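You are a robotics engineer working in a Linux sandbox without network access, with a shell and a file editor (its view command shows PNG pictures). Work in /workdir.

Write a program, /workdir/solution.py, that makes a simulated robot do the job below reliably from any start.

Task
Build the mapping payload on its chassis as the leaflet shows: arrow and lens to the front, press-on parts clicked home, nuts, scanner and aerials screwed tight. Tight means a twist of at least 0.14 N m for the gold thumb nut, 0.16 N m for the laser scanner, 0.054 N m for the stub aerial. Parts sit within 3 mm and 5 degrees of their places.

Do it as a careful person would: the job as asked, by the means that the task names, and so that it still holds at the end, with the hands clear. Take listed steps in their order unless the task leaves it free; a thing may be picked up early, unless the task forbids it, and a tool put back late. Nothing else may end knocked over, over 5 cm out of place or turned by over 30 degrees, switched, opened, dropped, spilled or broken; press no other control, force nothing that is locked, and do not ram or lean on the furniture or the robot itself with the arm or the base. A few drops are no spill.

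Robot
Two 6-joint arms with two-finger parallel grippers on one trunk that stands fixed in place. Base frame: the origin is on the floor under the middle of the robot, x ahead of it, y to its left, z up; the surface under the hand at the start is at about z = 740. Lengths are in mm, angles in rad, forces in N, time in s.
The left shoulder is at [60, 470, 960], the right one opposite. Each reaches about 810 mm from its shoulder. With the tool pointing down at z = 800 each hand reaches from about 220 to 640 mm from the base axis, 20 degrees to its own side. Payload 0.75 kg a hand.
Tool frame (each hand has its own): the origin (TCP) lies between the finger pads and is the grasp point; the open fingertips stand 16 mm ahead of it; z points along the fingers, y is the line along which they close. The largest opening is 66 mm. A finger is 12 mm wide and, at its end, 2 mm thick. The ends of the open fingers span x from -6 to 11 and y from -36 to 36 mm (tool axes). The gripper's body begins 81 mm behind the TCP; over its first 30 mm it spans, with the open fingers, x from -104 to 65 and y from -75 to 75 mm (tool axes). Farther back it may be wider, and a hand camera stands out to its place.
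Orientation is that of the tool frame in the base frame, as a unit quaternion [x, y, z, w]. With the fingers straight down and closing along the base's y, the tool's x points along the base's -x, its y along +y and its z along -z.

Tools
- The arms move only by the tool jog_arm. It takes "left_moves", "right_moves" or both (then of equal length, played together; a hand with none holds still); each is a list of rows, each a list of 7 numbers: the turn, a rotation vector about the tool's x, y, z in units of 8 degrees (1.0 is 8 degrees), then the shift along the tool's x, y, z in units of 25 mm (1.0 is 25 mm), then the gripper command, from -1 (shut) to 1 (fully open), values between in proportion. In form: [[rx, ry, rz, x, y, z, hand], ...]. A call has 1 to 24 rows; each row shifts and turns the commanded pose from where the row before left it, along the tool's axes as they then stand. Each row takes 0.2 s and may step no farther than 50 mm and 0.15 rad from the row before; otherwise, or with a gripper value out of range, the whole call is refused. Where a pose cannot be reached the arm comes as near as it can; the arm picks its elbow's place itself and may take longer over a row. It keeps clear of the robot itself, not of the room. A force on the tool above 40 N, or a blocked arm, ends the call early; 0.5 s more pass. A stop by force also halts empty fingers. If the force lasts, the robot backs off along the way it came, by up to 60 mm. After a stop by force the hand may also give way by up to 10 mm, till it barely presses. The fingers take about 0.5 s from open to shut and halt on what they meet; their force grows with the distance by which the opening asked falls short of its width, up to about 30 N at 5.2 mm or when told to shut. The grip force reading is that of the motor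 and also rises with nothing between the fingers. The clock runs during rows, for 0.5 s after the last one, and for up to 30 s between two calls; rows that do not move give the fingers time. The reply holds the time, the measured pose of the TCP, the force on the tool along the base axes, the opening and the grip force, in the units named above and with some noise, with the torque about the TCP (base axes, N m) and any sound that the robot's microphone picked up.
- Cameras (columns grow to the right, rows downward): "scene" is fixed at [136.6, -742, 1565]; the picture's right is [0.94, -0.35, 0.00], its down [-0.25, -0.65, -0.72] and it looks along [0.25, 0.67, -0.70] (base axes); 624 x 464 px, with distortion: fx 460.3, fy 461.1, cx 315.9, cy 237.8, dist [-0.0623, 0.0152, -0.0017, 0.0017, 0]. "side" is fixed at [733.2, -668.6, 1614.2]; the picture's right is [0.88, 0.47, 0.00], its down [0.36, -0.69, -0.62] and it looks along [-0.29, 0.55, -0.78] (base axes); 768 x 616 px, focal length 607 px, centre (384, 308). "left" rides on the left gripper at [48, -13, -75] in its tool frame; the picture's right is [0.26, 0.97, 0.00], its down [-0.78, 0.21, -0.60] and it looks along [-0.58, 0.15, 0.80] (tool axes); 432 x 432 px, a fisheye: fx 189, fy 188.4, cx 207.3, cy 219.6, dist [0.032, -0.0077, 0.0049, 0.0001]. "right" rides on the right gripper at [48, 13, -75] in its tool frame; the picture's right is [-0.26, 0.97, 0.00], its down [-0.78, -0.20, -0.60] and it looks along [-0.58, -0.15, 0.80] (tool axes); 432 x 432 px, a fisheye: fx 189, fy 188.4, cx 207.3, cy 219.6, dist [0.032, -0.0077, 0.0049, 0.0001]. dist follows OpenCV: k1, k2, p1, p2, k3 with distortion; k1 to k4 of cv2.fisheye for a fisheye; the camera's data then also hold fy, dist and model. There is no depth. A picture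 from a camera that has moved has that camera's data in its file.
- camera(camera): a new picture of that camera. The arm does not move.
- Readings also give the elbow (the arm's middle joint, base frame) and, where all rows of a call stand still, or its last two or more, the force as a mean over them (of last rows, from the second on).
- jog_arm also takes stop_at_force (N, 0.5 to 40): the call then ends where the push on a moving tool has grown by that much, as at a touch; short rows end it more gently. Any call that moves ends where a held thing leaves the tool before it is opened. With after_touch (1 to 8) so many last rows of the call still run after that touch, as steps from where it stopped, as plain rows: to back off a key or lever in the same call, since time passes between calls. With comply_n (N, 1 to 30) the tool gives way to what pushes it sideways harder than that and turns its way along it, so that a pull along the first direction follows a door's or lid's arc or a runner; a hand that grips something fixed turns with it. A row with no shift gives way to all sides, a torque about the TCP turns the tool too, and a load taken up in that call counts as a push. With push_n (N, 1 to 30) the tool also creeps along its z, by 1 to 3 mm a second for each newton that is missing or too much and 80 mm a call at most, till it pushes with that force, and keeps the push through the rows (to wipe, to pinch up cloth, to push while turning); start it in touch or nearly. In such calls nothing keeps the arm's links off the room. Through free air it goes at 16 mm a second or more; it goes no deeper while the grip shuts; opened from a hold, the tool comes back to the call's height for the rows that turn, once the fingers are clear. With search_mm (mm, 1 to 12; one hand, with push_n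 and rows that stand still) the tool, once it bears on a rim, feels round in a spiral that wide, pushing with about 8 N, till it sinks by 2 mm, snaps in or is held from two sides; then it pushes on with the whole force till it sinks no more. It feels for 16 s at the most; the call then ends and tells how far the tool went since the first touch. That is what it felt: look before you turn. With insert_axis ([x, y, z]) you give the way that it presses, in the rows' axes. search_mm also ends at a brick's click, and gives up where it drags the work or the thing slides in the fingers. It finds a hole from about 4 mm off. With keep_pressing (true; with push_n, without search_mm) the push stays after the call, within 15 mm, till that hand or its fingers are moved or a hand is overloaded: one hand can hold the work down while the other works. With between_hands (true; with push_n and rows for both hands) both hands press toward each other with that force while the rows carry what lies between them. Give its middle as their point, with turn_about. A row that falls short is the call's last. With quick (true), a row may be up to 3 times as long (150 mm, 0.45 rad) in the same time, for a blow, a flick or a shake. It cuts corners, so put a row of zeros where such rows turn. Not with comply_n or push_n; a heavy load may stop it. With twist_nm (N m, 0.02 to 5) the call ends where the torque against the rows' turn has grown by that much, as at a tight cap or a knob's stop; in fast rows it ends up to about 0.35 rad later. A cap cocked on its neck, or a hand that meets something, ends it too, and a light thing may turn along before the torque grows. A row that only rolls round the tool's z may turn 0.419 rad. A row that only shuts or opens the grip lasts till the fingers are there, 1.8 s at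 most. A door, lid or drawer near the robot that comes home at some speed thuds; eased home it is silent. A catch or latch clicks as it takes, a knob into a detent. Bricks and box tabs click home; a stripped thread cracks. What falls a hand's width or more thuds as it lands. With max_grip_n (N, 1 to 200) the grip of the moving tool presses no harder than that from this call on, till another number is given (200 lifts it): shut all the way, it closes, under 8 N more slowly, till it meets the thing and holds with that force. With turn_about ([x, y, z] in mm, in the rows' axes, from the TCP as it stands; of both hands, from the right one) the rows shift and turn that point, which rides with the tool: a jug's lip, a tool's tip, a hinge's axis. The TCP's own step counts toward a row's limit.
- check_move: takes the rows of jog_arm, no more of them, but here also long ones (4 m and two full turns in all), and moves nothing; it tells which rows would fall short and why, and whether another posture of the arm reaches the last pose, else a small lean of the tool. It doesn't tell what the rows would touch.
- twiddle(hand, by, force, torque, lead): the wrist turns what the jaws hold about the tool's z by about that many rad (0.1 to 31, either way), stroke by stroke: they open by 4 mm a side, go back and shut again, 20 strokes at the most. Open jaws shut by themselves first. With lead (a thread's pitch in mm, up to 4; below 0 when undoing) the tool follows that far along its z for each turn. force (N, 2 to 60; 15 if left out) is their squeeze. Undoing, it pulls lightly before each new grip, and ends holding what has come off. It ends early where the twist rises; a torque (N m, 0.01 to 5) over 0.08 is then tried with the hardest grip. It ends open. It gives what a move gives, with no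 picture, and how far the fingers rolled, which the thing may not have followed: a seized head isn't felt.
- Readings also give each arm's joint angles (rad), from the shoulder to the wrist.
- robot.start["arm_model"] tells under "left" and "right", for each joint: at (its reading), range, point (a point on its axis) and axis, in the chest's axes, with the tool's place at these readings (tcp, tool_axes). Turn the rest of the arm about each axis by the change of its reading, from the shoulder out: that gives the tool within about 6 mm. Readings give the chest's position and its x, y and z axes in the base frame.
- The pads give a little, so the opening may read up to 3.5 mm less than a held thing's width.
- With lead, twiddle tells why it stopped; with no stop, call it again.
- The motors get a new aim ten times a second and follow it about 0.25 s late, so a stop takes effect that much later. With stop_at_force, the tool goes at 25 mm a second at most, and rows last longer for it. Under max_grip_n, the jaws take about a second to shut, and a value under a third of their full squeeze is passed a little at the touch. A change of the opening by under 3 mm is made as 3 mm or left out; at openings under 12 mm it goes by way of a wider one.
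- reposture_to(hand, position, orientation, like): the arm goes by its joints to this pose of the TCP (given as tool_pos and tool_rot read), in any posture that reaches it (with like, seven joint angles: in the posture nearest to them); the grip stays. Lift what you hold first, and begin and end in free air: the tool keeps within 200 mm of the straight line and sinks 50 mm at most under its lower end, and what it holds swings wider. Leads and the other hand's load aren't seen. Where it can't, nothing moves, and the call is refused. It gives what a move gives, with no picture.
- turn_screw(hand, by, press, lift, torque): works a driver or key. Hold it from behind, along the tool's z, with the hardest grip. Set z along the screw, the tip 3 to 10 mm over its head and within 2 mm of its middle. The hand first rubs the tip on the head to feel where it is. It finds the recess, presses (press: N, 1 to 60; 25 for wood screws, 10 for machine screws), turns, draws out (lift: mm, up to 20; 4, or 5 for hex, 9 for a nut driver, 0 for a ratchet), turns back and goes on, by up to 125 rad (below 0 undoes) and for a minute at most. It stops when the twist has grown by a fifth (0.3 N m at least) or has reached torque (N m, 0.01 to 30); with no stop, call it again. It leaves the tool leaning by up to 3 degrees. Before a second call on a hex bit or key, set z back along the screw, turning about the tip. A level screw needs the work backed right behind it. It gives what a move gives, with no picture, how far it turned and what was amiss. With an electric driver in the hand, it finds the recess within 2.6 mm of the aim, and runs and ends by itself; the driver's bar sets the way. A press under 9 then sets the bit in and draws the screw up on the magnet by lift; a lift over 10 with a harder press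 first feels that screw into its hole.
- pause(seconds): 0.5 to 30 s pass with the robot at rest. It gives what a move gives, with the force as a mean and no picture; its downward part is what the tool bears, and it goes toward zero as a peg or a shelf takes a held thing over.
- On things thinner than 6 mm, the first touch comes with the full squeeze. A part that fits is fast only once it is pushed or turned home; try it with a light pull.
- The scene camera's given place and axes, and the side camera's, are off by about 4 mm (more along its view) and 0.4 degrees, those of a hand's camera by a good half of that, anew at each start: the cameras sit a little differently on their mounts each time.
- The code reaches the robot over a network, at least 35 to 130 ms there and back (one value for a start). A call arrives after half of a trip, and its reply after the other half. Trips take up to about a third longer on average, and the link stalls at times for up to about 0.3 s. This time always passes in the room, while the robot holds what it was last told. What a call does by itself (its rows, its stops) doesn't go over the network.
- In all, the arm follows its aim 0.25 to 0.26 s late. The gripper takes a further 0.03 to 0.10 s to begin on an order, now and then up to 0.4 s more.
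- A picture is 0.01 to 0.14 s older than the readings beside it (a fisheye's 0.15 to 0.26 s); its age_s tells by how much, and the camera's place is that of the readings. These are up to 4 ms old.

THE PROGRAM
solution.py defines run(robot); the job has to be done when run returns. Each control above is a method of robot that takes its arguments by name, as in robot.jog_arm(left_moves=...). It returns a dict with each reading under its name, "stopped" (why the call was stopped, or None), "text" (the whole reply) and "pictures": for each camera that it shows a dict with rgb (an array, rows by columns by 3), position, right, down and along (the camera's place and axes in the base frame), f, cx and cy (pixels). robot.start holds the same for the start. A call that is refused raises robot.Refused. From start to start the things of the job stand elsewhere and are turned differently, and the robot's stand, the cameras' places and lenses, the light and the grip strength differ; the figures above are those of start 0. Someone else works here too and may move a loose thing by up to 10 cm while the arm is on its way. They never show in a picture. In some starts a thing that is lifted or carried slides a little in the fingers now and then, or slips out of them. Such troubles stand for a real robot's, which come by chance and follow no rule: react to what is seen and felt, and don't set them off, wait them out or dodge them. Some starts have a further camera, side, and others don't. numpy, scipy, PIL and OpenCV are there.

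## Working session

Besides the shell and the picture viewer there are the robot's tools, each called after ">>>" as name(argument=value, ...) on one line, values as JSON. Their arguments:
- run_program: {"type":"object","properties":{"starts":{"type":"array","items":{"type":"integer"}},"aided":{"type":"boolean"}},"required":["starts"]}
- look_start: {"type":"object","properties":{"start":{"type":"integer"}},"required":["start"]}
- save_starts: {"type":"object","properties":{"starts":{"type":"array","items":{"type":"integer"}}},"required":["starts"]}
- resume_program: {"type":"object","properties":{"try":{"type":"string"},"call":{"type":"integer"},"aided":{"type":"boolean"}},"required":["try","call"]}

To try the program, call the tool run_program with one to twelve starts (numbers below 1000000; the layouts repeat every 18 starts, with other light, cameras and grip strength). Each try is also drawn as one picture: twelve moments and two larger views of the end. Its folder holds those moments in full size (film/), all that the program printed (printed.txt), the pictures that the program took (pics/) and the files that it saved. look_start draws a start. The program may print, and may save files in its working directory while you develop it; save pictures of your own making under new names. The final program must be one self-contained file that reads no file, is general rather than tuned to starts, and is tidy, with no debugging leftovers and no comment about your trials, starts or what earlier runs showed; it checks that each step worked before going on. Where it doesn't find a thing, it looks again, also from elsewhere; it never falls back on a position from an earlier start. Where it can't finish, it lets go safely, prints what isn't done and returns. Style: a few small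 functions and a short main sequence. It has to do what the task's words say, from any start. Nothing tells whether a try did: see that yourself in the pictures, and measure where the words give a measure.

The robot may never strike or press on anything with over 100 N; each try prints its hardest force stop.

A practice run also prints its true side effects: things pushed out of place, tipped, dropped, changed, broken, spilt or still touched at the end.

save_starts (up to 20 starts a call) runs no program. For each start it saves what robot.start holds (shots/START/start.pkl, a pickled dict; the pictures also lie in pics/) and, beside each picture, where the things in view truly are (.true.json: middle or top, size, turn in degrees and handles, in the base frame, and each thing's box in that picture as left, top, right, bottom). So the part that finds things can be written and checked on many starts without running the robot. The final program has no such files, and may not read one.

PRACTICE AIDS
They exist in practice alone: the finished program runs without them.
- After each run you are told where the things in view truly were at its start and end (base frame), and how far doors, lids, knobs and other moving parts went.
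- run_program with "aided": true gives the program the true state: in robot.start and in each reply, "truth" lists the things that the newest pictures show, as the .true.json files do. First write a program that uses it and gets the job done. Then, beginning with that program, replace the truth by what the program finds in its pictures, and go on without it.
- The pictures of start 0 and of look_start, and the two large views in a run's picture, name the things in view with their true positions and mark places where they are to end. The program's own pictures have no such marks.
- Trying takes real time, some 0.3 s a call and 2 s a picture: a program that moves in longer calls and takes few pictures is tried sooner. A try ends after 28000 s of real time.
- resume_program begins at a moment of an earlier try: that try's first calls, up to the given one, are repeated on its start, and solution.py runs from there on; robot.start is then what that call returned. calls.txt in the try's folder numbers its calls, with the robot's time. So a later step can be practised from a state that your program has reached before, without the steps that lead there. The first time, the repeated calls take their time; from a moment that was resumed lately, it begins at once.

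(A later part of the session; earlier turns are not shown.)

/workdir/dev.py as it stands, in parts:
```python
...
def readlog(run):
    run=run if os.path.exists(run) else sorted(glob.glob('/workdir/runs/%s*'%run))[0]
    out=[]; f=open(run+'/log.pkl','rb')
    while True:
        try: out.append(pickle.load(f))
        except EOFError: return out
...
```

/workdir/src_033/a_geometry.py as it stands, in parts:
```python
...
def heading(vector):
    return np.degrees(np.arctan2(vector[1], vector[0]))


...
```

View /workdir/runs/034_start73/film.png

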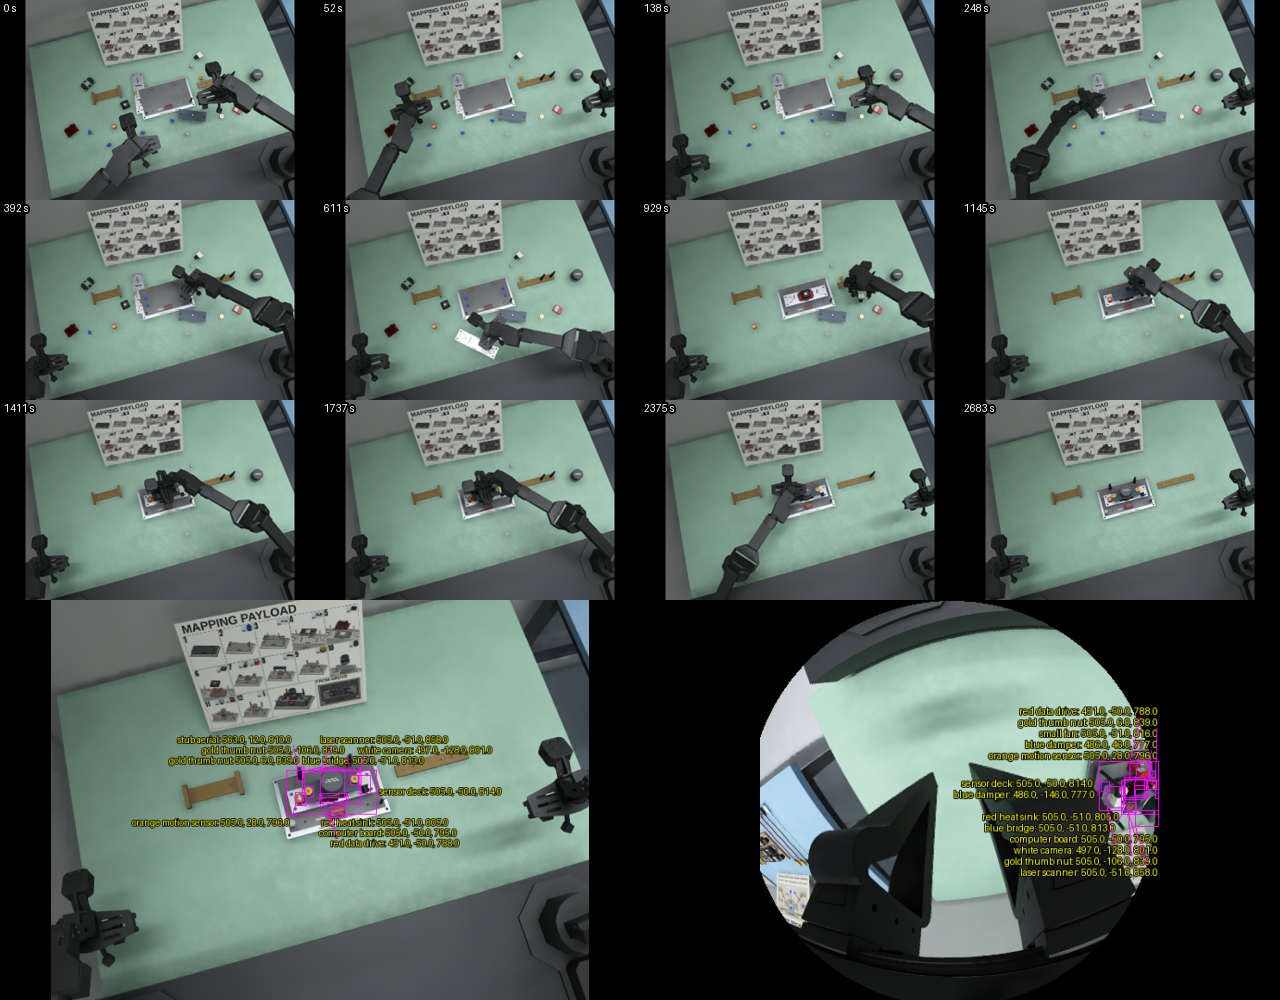

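```bash
cd /workdir && ls runs/034_start73/pics | grep -E "^3(3|4|5|6)" | grep png; python3 fv.py 034_start73:352:deck 034_start73:357:deck 034_start73:361:deck 034_start73:365:deck half=170 2>&1 | tail -3; python3 - <<'E'
from dev import *
log=readlog('034_start73')
for r in log:
    if r['what']=='fit' and 350<r['n']<372: print(r['n'],r['kind'],'%.2f'%r['q'],r['after'][:3,3].round(),heading(r['after'][:3,1]).round(), r['after'][2,:3].round(2))
    if r['what']=='camera' and 350<r['n']<372:
        for t in (r['reply'].get('truth') or []):
            if isinstance(t,dict) and 'deck' in t['name']: print('   true',r['n'],t['centre'],t['yaw'],t['tilt'])
E
```

```text
333_left.png
341_right.png
343_right.png
345_right.png
348_right.png
351_right.png
353_right.png
362_right.png
369_right.png
   true 352 [564.0, 70.0, 779.0] -6.0 0
352 deck 0.53 [563.  67. 748.] 173.0 [0. 0. 1.]
   true 357 [549.0, 101.0, 784.0] 6.0 6
357 deck 0.38 [545. 112. 763.] 178.0 [0.11 0.14 0.98]
   true 361 [529.0, 106.0, 793.0] 24.0 35
361 deck 0.25 [518. 137. 788.] 179.0 [0.29 0.32 0.9 ]
   true 365 [510.0, 112.0, 807.0] 35.0 50
365 deck 0.21 [494. 158. 817.] 174.0 [0.34 0.43 0.84]
   true 368 [297.0, 54.0, 783.0] 49.0 6
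368 deck 0.14 [302. 140. 761.] 120.0 [ 0. -0.  1.]
```

View /workdir/v/m.png

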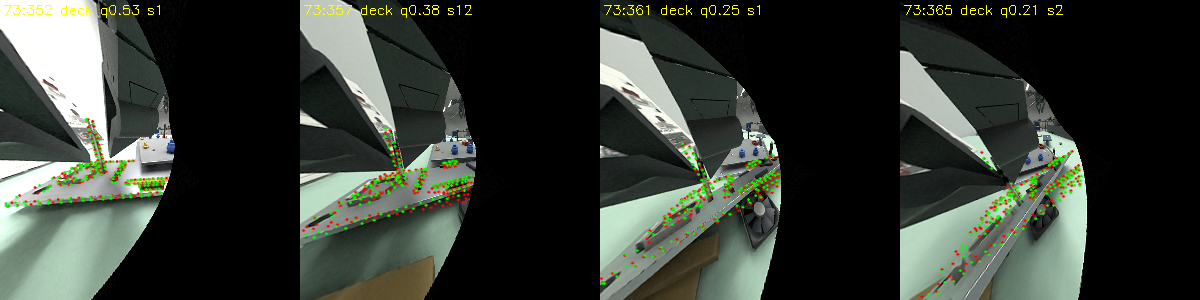

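```bash
cd /workdir && wc -l src/*.py && cat build.py && cat e9.py && cat harness.py
```

```text
   203 src/a_geometry.py
   160 src/b_parts.py
   195 src/c_camera.py
   173 src/d_arm.py
   284 src/e_world.py
   264 src/f_find.py
   302 src/g_plan.py
   206 src/h_skills.py
   260 src/i_handle.py
    87 src/j_screw.py
   153 src/k_job.py
  2287 total
"""python3 build.py [exp-file]: writes solution.py from src (and the dev harness when an experiment is named)."""
import glob,sys
parts=sorted(glob.glob('/workdir/src/[a-y]_*.py'))
text='\n\n'.join(open(f).read().strip('\n')+'\n' for f in parts)
if len(sys.argv)>1:
    text="import os\nos.environ['OMP_NUM_THREADS']=os.environ['OPENBLAS_NUM_THREADS']='1'\n"+text+'\n\n'+open('/workdir/harness.py').read()+'\n\n'+open(sys.argv[1]).read()
    for a in sys.argv[2:]: text+='\n'+a+'\n'
compile(text,'solution.py','exec'); open('/workdir/solution.py','w').write(text); print(len(text.splitlines()),'lines')
def experiment(rb):
    if rb.start['clock']>0:
        w,ex=load(rb,CK); first=ex['step']; exec(PRE)
    else:
        w=World(rb); rb.world=w; get_bearings(w); first=0
        for x in w.things: note(w,'stock',x.kind,'LOST' if x.lost else '',x.centre,truly(w,x))
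        make_room(w)
    done=[]
    for i in (STEPS or range(first,len(JOB))):
        save(w,'step%d'%i,step=i)
        if not build(w,JOB[i]): print('FAILED at',i,JOB[i].kind); break
    save(w,'end',step=i+1); recover(w)
    for h in w.hands: park(w,h)
    print('setbacks',[(x.kind,x.setbacks) for x in w.things if x.setbacks],'clicks',w.clicks,'cpu %.0f'%time.process_time())
CK=None; STEPS=None; PRE=''
# ---- development harness (logging, checkpoints, truth) ----
import pickle,time,io,traceback
np.set_printoptions(precision=2,suppress=True,linewidth=200)
NAMES={'marker ball':'marker','sensor deck':'deck','red heat sink':'heat sink','orange motion sensor':'motion sensor','blue bridge':'bridge','blue damper':'damper','computer board':'board','small fan':'fan','white camera':'camera','gold thumb nut':'nut','laser scanner':'scanner','red data drive':'drive','stub aerial':'aerial'}
def truth_pose(t):
    k=NAMES[t['name']]; sh=SHAPES[k]; R=turn('z',t['yaw']+90)
    if t['tilt']>80 and k in LYING: R=turn('z',t['yaw']+{'damper':180,'drive':270,'camera':180}[k])@LYING[k]; R[:3,3]=0
    T=shift(*t['centre'])@R@shift(*-sh.centre)
    if k not in('deck','aerial'): T[2,3]=740+(LYING[k][2,3] if t['tilt']>80 and k in LYING else 0)
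    return k,T
def listed(t): return t['things'] if isinstance(t,dict) else (t or [])
class Logged:
    def __init__(s,robot,n=0):
        s.robot=robot; s.start=robot.start; s.Refused=robot.Refused; s.n=n; s.f=open('log.pkl','wb'); s.world=None; s.truth=listed(robot.start.get('truth')); s.clock=0
    def put(s,**k): pickle.dump(dict(n=s.n,**k),s.f); s.f.flush()
    def __getattr__(s,name):
        if name.startswith('_'): raise AttributeError(name)
        def call(**k):
            r=getattr(s.robot,name)(**k); s.n+=1; s.clock=r.get('clock',s.clock)
            if r.get('truth'): s.truth=listed(r['truth'])
            if r.get('heard') or r.get('stopped'): open('notes.txt','a').write('%d %.0fs ** %s %s\n'%(s.n,s.clock,r.get('heard'),(r.get('stopped') or '')[:150]))
            s.put(what=name,args=k,reply={a:b for a,b in r.items() if a!='pictures' or name=='camera'},aims={h.side:h.aim.copy() for h in s.world.hands} if s.world else None)
            return r
        return call
_fit=World.fit
def _logfit(w,pic,thing,*a,**k):
    before=(thing or pic.hand).pose.copy(); cam0=w.camera_pose(pic.hand); w.surprise=-1; q=_fit(w,pic,thing,*a,**k)
    if isinstance(w.robot,Logged) and k.get('learn',True):
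        w.robot.put(what='fit',shot=getattr(pic,'shot',None),side=pic.hand.side,kind=thing.kind if thing else 'fingers',q=q,surprise=w.surprise,before=before,cam0=cam0,after=(thing or pic.hand).pose.copy(),cam=w.camera_pose(pic.hand),
            tool=pic.hand.pose.copy(),gap=pic.hand.gap,things=[(t.kind,t.pose.copy()) for t in w.things if not t.lost],index=[t for t in w.things if not t.lost].index(thing) if thing else -1)
    return q
World.fit=_logfit
_shoot=World.shoot
def _logshoot(w,hand):
    p=_shoot(w,hand); p.shot=w.robot.n; return p
World.shoot=_logshoot
DEG=np.array([1,1,1,57.3,57.3,57.3])
def truly(w,x):
    c=[t for t in getattr(w.robot,'truth',[]) if NAMES.get(t['name'])==x.kind]
    if not c: return ''
    t=min(c,key=lambda t:norm(np.array(t['centre'])-x.centre)); T=truth_pose(t)[1]
    return 'TRUE %s d%s yaw %.0f(%.0f) tilt %.0f(%.0f) foot %.0f'%(np.int32(t['centre']),np.int32((x.centre-t['centre']).round()),t['yaw'],wrapped(np.degrees(difference(T,x.pose)[5]),SYMMETRY.get(x.kind,360) or 360),t['tilt'],np.degrees(np.arccos(x.pose[2,2].clip(-1,1))),t['foot_top_z'][0])
def note(w,*a):
    if not isinstance(w.robot,Logged): return
    t=' '.join(('%.2f'%x if isinstance(x,float) else str(x)) for x in a); w.robot.put(what='note',text=t)
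    with open('notes.txt','a') as f: f.write('%d %.0fs %s\n'%(w.robot.n,w.robot.clock,t))
class _P(pickle.Pickler):
    def persistent_id(s,o):
        if isinstance(o,Logged): return ('robot',)
        if isinstance(o,Shape):
            for k,v in SHAPES.items():
                if v is o: return ('shape',k)
        if isinstance(o,type) and o.__name__ in('World','Hand','Thing','Shape','Solid','Grip','Hold','Leg'): return ('class',o.__name__)
def save(w,name,**extra):
    with open('ck_%s.pkl'%name,'wb') as f: _P(f).dump((w.robot.n,w,extra))
    note(w,'CHECKPOINT',name,'call',w.robot.n)
def load(rb,path):
    class U(pickle.Unpickler):
        def persistent_load(s,p): return rb if p[0]=='robot' else SHAPES[p[1]] if p[0]=='shape' else globals()[p[1]]
    n,w,extra=U(open(path,'rb')).load()
    if isinstance(rb,Logged): rb.n=n; rb.world=w
    return w,extra
def run(robot):
    rb=Logged(robot)
    try: experiment(rb)
    except Exception: print(traceback.format_exc()[-700:])
```

```bash
cd /workdir && cat src/d_arm.py src/h_skills.py
```

```text
# ----------------------------------------------------------------------------
# The arms: six joints each, counted the same way on both sides
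# ----------------------------------------------------------------------------

SHOULDER = {"left": np.array([60.0, 470.0, 960.0]), "right": np.array([60.0, -470.0, 960.0])}
UPPER_ARM, FOREARM, HAND = np.array([59.5, 0.0, 300.0]), 300.0, 199.8
LINKS = [(0, 0, 0), (0, 0, 0), UPPER_ARM, (0, 0, FOREARM), (0, 0, 0), (0, 0, 0)]
AXES = "zyyzyz"
MASSES = [(1, 0.79, (20, 0, 206)), (2, 0.73, (0, 0, 187)), (5, 0.87, (-9, 0, 105))]
LOWEST = np.array([-2.0, -1.2, 0.42, -2.4, 0.2, -2.9])
HIGHEST = np.array([2.0, 1.17, 2.9, 2.4, 2.0, 2.9])
STIFFNESS = np.array([145.0, 160.0, 340.0, 55.0, 100.0, 10.0])


def frames(side, joints):
    """The frames of the six joints, then that of the tool."""
    out = [shift(*SHOULDER[side])]
    for link, axis, angle in zip(LINKS, AXES, np.degrees(joints)):
        out.append(out[-1] @ shift(*link) @ turn(axis, angle))
    return out[1:] + [out[-1] @ shift(z=HAND)]


def tool_pose(side, joints):
    return frames(side, joints)[-1]


def jacobian(side, joints, point):
    """The shift of a point on the tool, and its turn, for each joint's turn."""
    chain = frames(side, joints)
    axes = np.array([frame[:3, "xyz".index(axis)] for frame, axis in zip(chain, AXES)])
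    return np.c_[np.cross(axes, point - np.array(chain)[:6, :3, 3]), axes].T


def weight_torques(side, joints):
    chain = frames(side, joints)
    return sum(-9.81e-3 * mass * jacobian(side, joints, carry(chain[link], centre))[2] * (np.arange(6) <= link)
               for link, mass, centre in MASSES)


def solve(side, poses):
    """The joints, elbow up, for any number of tool poses; the arm is straight where it falls short."""
    x, y, z = np.moveaxis(poses[..., :3, 3] - HAND * poses[..., :3, 2] - SHOULDER[side], -1, 0)
    upper, crook = norm(UPPER_ARM), np.arctan2(UPPER_ARM[0], UPPER_ARM[2])
    bend = np.arccos(np.clip((x * x + y * y + z * z - upper ** 2 - FOREARM ** 2) / (2 * upper * FOREARM), -1, 1))
    waist = np.arctan2(y, x)
    rise = np.arctan2(np.hypot(x, y), z) - np.arctan2(FOREARM * np.sin(bend), upper + FOREARM * np.cos(bend))
    forearm = Rotation.from_euler("ZY", np.stack([waist, rise + bend], -1).reshape(-1, 2)).as_matrix()
    wrist = forearm.reshape(*x.shape, 3, 3).swapaxes(-1, -2) @ poses[..., :3, :3]
    return np.stack([waist, rise - crook, bend + crook, np.arctan2(wrist[..., 1, 2], wrist[..., 0, 2]),
                     np.arccos(np.clip(wrist[..., 2, 2], -1, 1)), np.arctan2(wrist[..., 2, 1], -wrist[..., 2, 0])], -1)


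def leeway(joints):
    """How far the joints are from the nearest limit."""
    return np.minimum(joints - LOWEST, HIGHEST - joints).min(-1)


def eased(count):
    """Fractions of a way, step by step, that gather speed at first and lose it at the end."""
    speeds = np.minimum(np.sin(np.pi * (np.arange(count) + 0.5) / count) * max(1, count / 10), 1)
    return np.cumsum(speeds) / speeds.sum()


class Setback(Exception):
    """A step did not go as meant; the part has to be found and tried anew."""


class Arm:
    """An arm as its motors read it. Its soft joints trail their aim; the lag is learnt and aimed off."""

    def __init__(self, robot, side):
        self.robot, self.side, self.clicks, self.opening = robot, side, 0, 66.0
        self.signs = np.array([1, 1, 1, 1, 1, 1] if side == "right" else [-1, 1, 1, -1, 1, -1])
        self.read(robot.start)
        self.lag = np.c_[[0, 2, 0, 0, 0, 0], [2.8, 9, 6.5, 5, 4, 6]] / 1000
        self.lag_doubt = np.tile(np.diag([0.003, 0.002]) ** 2, (6, 1, 1))
        self.aim = self.joints.copy()
        self.anchor()

    def read(self, reply):
        steps = np.delete(reply[f"{self.side}_joint angles"], 2) * self.signs
        tool = tool_pose(self.side, steps)
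        slope = jacobian(self.side, steps, tool[:3, 3])[:3]
        miss = np.array(reply[f"{self.side}_tool_pos"]) - tool[:3, 3]
        self.joints = steps + slope.T @ np.linalg.solve(slope @ slope.T + 150 ** 2 * np.eye(3), miss)
        self.gap, self.stopped = reply[f"{self.side}_finger_gap"], reply.get("stopped")
        self.force = np.array(reply.get(f"{self.side}_mean force", reply[f"{self.side}_force"]))
        self.torque = np.array(reply[f"{self.side}_ft_torque"])
        self.listen(reply)

    def listen(self, reply):
        """Counts the parts that snap home, less those that pop out."""
        heard = str(reply.get("heard"))
        self.clicks += heard.count("snap") - heard.count("pop")

    def anchor(self):
        """Tells the arm outright to stay where it is; the rows only change its aim by steps, whose errors add up."""
        self.goal, self.way = self.joints.copy(), np.zeros(6)
        aim = self.aimed(self.joints, self.way)
        pose = tool_pose(self.side, aim)
        with contextlib.suppress(self.robot.Refused):
            self.read(self.robot.reposture_to(
                hand=self.side, position=pose[:3, 3].tolist(), orientation=Rotation.from_matrix(pose[:3, :3]).as_quat().tolist(),
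                like=np.insert(aim * self.signs, 2, 0).tolist()))
            self.aim = aim

    def send(self, aims, **options):
        """Aims the joints at each of aims in turn, a row each or more where the step is long."""
        rows, pose = [], tool_pose(self.side, self.aim)
        for aim in aims:
            whole = difference(pose, tool_pose(self.side, aim))
            count = int(max(norm(whole[:3]) / 45, norm(whole[3:]) / 0.142, np.abs(aim - self.aim).max() / 0.2)) + 1
            for joints in np.linspace(self.aim, aim, count + 1)[1:]:
                onward = tool_pose(self.side, joints)
                step = difference(np.eye(4), inverse(pose) @ onward)
                step /= max(1, norm(step[:3]) / 49.9, norm(step[3:]) / 0.1499)
                rows.append([*(step[3:] / np.radians(8)).tolist(), *(step[:3] / 25).tolist(), float(self.opening / 33 - 1)])
                pose = pose @ motion(step)
            self.aim = np.array(aim)
        for first in range(0, len(rows), 24):
            self.read(self.robot.jog_arm(**{f"{self.side}_moves": rows[first:first + 24]}, **options))
            if self.stopped:
                self.aim, self.goal = self.joints.copy(), self.joints.copy()
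                break

    def sag(self, joints, way):
        """The part of the lag that grows with the weight on each joint."""
        give = weight_torques(self.side, joints) / STIFFNESS
        return 0.47 * give - way * np.abs(give) * [0, 0.2, 0, 0, 0, 0]

    def aimed(self, joints, way):
        """The aim that brings the joints to rest there, each coming the given way."""
        return joints - self.sag(joints, way) - self.lag[:, 0] + self.lag[:, 1] * way

    def lead(self, points, rest=0, push=None):
        """Leads the joints on through points, a row each. Without a push, which bends them, the way must be free."""
        start, aims = self.joints, []
        for before, point in zip([self.goal, *points], points):
            self.way = np.where(np.abs(point - before) > 1e-4, np.sign(point - before), self.way)
            aims.append(self.aimed(point, self.way) + (0 if push is None else push))
        self.goal = points[-1]
        self.send(aims + aims[-1:] * rest)
        if push is None and (self.stopped or np.abs(self.aim - self.joints).max() > 0.1):
            raise Setback(f"the {self.side} arm was held up")
        if push is None:
            self.learn(start)

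    def follow(self, path, pace, rest=1, push=None):
        """Leads the joints along a path, easing in and out."""
        self.goal, path = self.joints, np.array([self.joints, *path])
        lengths = np.r_[0, np.cumsum(np.abs(np.diff(path, axis=0) * [1.5, 1.5, 1.2, 0.7, 0.8, 0.6]).max(1) + 1e-9)]
        marks = lengths[-1] * eased(int(lengths[-1] / pace) + 2)
        self.lead(np.stack([np.interp(marks, lengths, column) for column in path.T], 1), rest, push)

    def learn(self, start):
        """Updates each joint's middle lag and its friction from where it came to rest.

        The motors' aim scatters by half a millimetre, which in a stretched arm turns the elbow far; that part is left out."""
        misses = self.joints - self.aim - self.sag(self.joints, self.way)
        pose = tool_pose(self.side, self.joints)
        scatter = solve(self.side, shift(*-0.6 * unit((pose @ [0, 0, -HAND, 1])[:3] - SHOULDER[self.side])) @ pose) - solve(self.side, pose)
        misses -= scatter * scatter[2] * (misses[2] - self.lag[2] @ [1, -self.way[2]]) / (scatter[2] ** 2 + 0.004 ** 2)
        for j, way in enumerate(self.way):
            doubt, slope = self.lag_doubt[j], np.array([1, -way])
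            doubt += np.diag([0.004, 0.0015]) ** 2 * min(1.5 * np.abs(self.joints - start).max() + 0.04, 1.0)
            if abs(self.joints[j] - start[j]) > 0.001:
                gain = doubt @ slope / (slope @ doubt @ slope + 0.002 ** 2)
                self.lag[j] += gain * np.clip(misses[j] - self.lag[j] @ slope, -0.015, 0.015)
                doubt -= np.outer(gain, slope @ doubt)

    def grip(self, opening, **options):
        self.opening = float(np.clip(opening, 0, 66))
        self.send([self.aim] * 2, **options)
# ----------------------------------------------------------------------------
# Moving and looking
# ----------------------------------------------------------------------------

PARKING = {side: shift(300, 450 * np.sign(shoulder[1]), 960) @ DOWN for side, shoulder in SHOULDER.items()}


def height_map(world, margin):
    """Looks up the top of all that stands within margin of some points."""
    heights = np.full((240, 320), TABLE_Z if world.table else TABLE_Z + 100, np.float32)
    heights[:36] = 840

    def cells(points):
        return tuple(np.moveaxis(((points[..., :2] + [0, 800]) / 5).astype(int).clip(0, [239, 319]), -1, 0))

    for thing in world.things:
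        if not thing.holder and not thing.lost:
            points = carry(thing.pose, thing.shape.skin)
            np.maximum.at(heights, cells(points), points[:, 2])
    heights = cv2.dilate(heights, cv2.getStructuringElement(cv2.MORPH_ELLIPSE, (2 * (margin // 5) + 1,) * 2))
    return lambda points: heights[cells(points)]


def route(world, hand, goal, margin=25):
    """Joints that take the tool up, over all that is in the way, and down to the goal."""
    ends = np.array([hand.true_joints, solve(hand.side, goal)])
    count = int(max(norm(goal[:3, 3] - hand.pose[:3, 3]) / 15, np.abs(ends[1] - ends[0]).max() / 0.08)) + 2
    tools = np.array([tool_pose(hand.side, joints) for joints in np.linspace(*ends, count)])
    tools[:, :3, 3] = np.linspace(hand.pose[:3, 3], goal[:3, 3], count)
    skin = hand_shape(hand.side, round(max(hand.gap, hand.opening))).skin[::4]
    if hand.load:
        skin = np.vstack([skin, carry(hand.load.place, hand.load.shape.skin)])
    points = skin @ tools[:, :3, :3].swapaxes(1, 2) + tools[:, None, :3, 3]
    unseen = TABLE_Z + 55 * (norm(goal[:2, 3] - hand.pose[:2, 3]) > 50)
    needed = tools[:, 2, 3] + (height_map(world, margin)(points).clip(unseen) + margin - points[..., 2]).max(1).clip(0)
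    tools[:, 2, 3] = np.minimum(np.maximum.accumulate(needed), np.maximum.accumulate(needed[::-1])[::-1])
    tools = np.concatenate([line(hand.pose, tools[0]), tools[1:-1], line(tools[-1], goal)])
    path = np.unwrap(solve(hand.side, tools), axis=0).clip(LOWEST - 0.12, HIGHEST + 0.04)
    return [joints - hand.error(joints) for joints in path]


def line(start, end, spacing=8):
    """Tool poses along the straight way between two."""
    step = difference(start, end)
    return np.array([nudged(start, k * step) for k in np.linspace(0, 1, int(norm(step[:3]) / spacing) + 2)])


def travel(world, hand, goal):
    hand.anchor()
    hand.follow(route(world, hand, goal), 0.085)


def glide(hand, goal, rest=1, free=True):
    """Takes the tool straight to a pose, through free air or else into touch."""
    hand.follow([hand.joints_for(pose) for pose in line(hand.pose, goal)[1:]], 0.028, rest, None if free else 0.0)


def settle(hand, goal, point, slack, tries=3):
    """Comes down on a pose, anew if a point of the tool misses its place by more than slack (across, up)."""
    for left in range(tries - 1, -1, -1):
        glide(hand, goal)
        miss = carry(hand.pose, point) - carry(goal, point)
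        if not left or (norm(miss[:2]) < slack[0] and abs(miss[2]) < slack[1]):
            return miss
        glide(hand, shift(z=8) @ goal, rest=0)


def viewpoint(world, hand, target, distance, swing=0, lean=0, roll=0):
    """A tool pose within reach from which the camera sees a point past the fingertips, or None.

    The angles count from the way the arm reaches out; the lean is changed as far as need be."""
    leans = np.arange(-30, 66, 5)
    behind = shift(*(distance * np.array([0.2, 0, -0.98]) - MOUNT[hand.side][:3, 3]))
    spot = shift(*target) @ turn("z", heading(target - SHOULDER[hand.side]) + swing)
    tools = np.array([spot @ turn("y", -angle) @ DOWN @ turn("z", roll) @ behind for angle in leans])
    points = hand_shape(hand.side, 66).skin[::4] @ tools[:, :3, :3].swapaxes(1, 2) + tools[:, None, :3, 3]
    free = (points[..., 2] - height_map(world, 20)(points)).min(1) > 20
    if world.table:
        free &= on_table(world, points, -130).all(1)
    costs = np.where(free & (leeway(solve(hand.side, tools)) > 0.1), np.abs(leans - lean), np.inf)
    return tools[costs.argmin()] if np.isfinite(costs.min()) else None


def look(world, hand, *things):
    """Takes a picture and fits the things to it; tells how well each of them fits."""
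    picture = world.shoot(hand)
    return [(world.fit_load if thing and thing.holder else world.fit)(picture, thing) for thing in things]


def picture_from(world, hand, pose):
    """Takes a picture from a tool pose, with empty fingers out of the way."""
    travel(world, hand, pose)
    if hand.opening < 50 and not hand.load:
        hand.grip(66)
    return world.shoot(hand)


def other(world, hand):
    return world.hands[hand is world.hands[0]]


def parked(hand):
    return norm(hand.pose[:3, 3] - PARKING[hand.side][:3, 3]) < 40


def park(world, hand):
    if not parked(hand):
        travel(world, hand, PARKING[hand.side])


def overlook(hand, x, y, lean):
    """A tool pose high over the hand's own half of the table."""
    return shift(x, y * np.sign(SHOULDER[hand.side][1]), 975) @ turn("y", -lean) @ DOWN


def find_chassis(world, hand):
    """Looks for the chassis with a hand whose errors are not yet known."""
    for spot in [(440, 60, 15), (400, -20, 20), (440, 160, 20), (340, 60, 25)]:
        picture = picture_from(world, hand, overlook(hand, *spot))
        world.fit(picture, None)
        sight, shape = Sight(picture, world.scene(hand)[-2:]), SHAPES["chassis"]
        pose = sight.match(shape, shift(500, 0, TABLE_Z), lattice(240, 41)).pose
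        pose = max((sight.match(shape, pose @ turn("z", yaw), lattice(16, 9)) for yaw in range(-9, 10, 3)), key=lambda find: find.score).pose
        unknown = world.chassis.lost
        if unknown:
            world.reset(world.chassis, shift(*pose[:3, 3]), spread(40, 0.2, 0.05, 0.15))
        if world.fit(picture, world.chassis, pose) >= 0.3:
            return
        world.chassis.lost = unknown
    raise Setback("the chassis is not to be seen")


def calibrate(world, hand):
    """Learns an arm's errors by looking at the chassis from all round."""
    middle = carry(world.chassis.pose, [0, 60 * np.sign(SHOULDER[hand.side][1]), PLATE_Z])
    for view in [(240, 0, 15, 0), (230, 40, 25, 0), (220, 20, 25, 80), (230, -40, 35, 20), (220, -20, 15, -80), (220, 0, 25, -150)]:
        pose = viewpoint(world, hand, middle, *view)
        if pose is not None:
            travel(world, hand, pose)
            look(world, hand, None, world.chassis)


def survey(world, hand):
    """Pictures of the hand's half of the table."""
    pictures = []
    park(world, other(world, hand))
    for spot in [(480, 40, 30), (500, 250, 30), (500, 470, 25), (400, 480, 5), (380, 260, 10), (280, 60, 5), (290, 330, 0)]:
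        pictures.append(picture_from(world, hand, overlook(hand, *spot)))
        world.fit(pictures[-1], world.chassis)
    return pictures


def get_bearings(world):
    """Learns the errors of both arms, and where everything lies."""
    pictures = []
    for hand in world.hands:
        park(world, other(world, hand))
        find_chassis(world, hand)
        calibrate(world, hand)
        pictures += survey(world, hand)
    take_stock(world, pictures)


def close_ups(world, point, distance, count=2):
    """Pictures of a point from several sides, by the arm that is better placed for them."""
    offers = []
    for hand in world.hands:
        views = (viewpoint(world, hand, point, far * distance, swing, 15) for far in (1, 1.3, 1.7) for swing in (25, -25, 0))
        poses = list(itertools.islice((pose for pose in views if pose is not None), count))
        cost = abs(norm((point - SHOULDER[hand.side])[:2]) - 380) + 100 * parked(hand) - 500 * len(poses)
        offers.append((cost, hand, sorted(poses, key=lambda pose: norm(pose[:3, 3] - hand.pose[:3, 3]))))
    _, hand, poses = min(offers, key=lambda offer: offer[0])
    park(world, other(world, hand))
    return [picture_from(world, hand, pose) for pose in poses]


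def inspect(world, thing):
    """Looks at a loose part from near by, to see just how it lies; tells whether it is still there."""
    pictures = close_ups(world, thing.centre, max(150, 2 * thing.shape.radius))
    thing.lost = True
    sights, spot = sights_of(world, pictures), under(ground_of(world, thing.centre, 60), thing.centre)
    ways = [shift(*-spot) @ thing.pose] + usual_ways(thing.kind) + attitudes(thing.kind)[1:] * (thing.setbacks > 0)
    find = judged(world, sights, thing, spot, ways) if sights else Find(0, None)
    if find.score > (0.62 if thing.kind == "marker" else SURE):
        fitted(world, sights, thing, find.pose)
    note(world, "inspect", thing.kind, find.score, truly(world, thing))
    return not thing.lost


def search(world, thing):
    """Looks for a lost part round where it was last seen, and then all over the table."""
    last = np.r_[np.clip(thing.centre[:2], *world.table), TABLE_Z]
    for reach in (160, np.inf):
        pictures = close_ups(world, last, 250, 3) if reach < np.inf else [p for hand in world.hands for p in survey(world, hand)]
        sights, ways = sights_of(world, pictures), usual_ways(thing.kind) + attitudes(thing.kind)[1:]
        for find in candidates(world, sights, ground_of(world, last, reach), thing, ways, 1)[:2] if sights else ():
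            note(world, "search", thing.kind, reach, find.score, find.pose[:3, 3])
            fitted(world, sights, thing, find.pose)
            if inspect(world, thing):
                return
    raise Setback(f"the {thing.kind} is nowhere to be seen")


def locate(world, thing):
    if thing.lost or not inspect(world, thing):
        search(world, thing)
```

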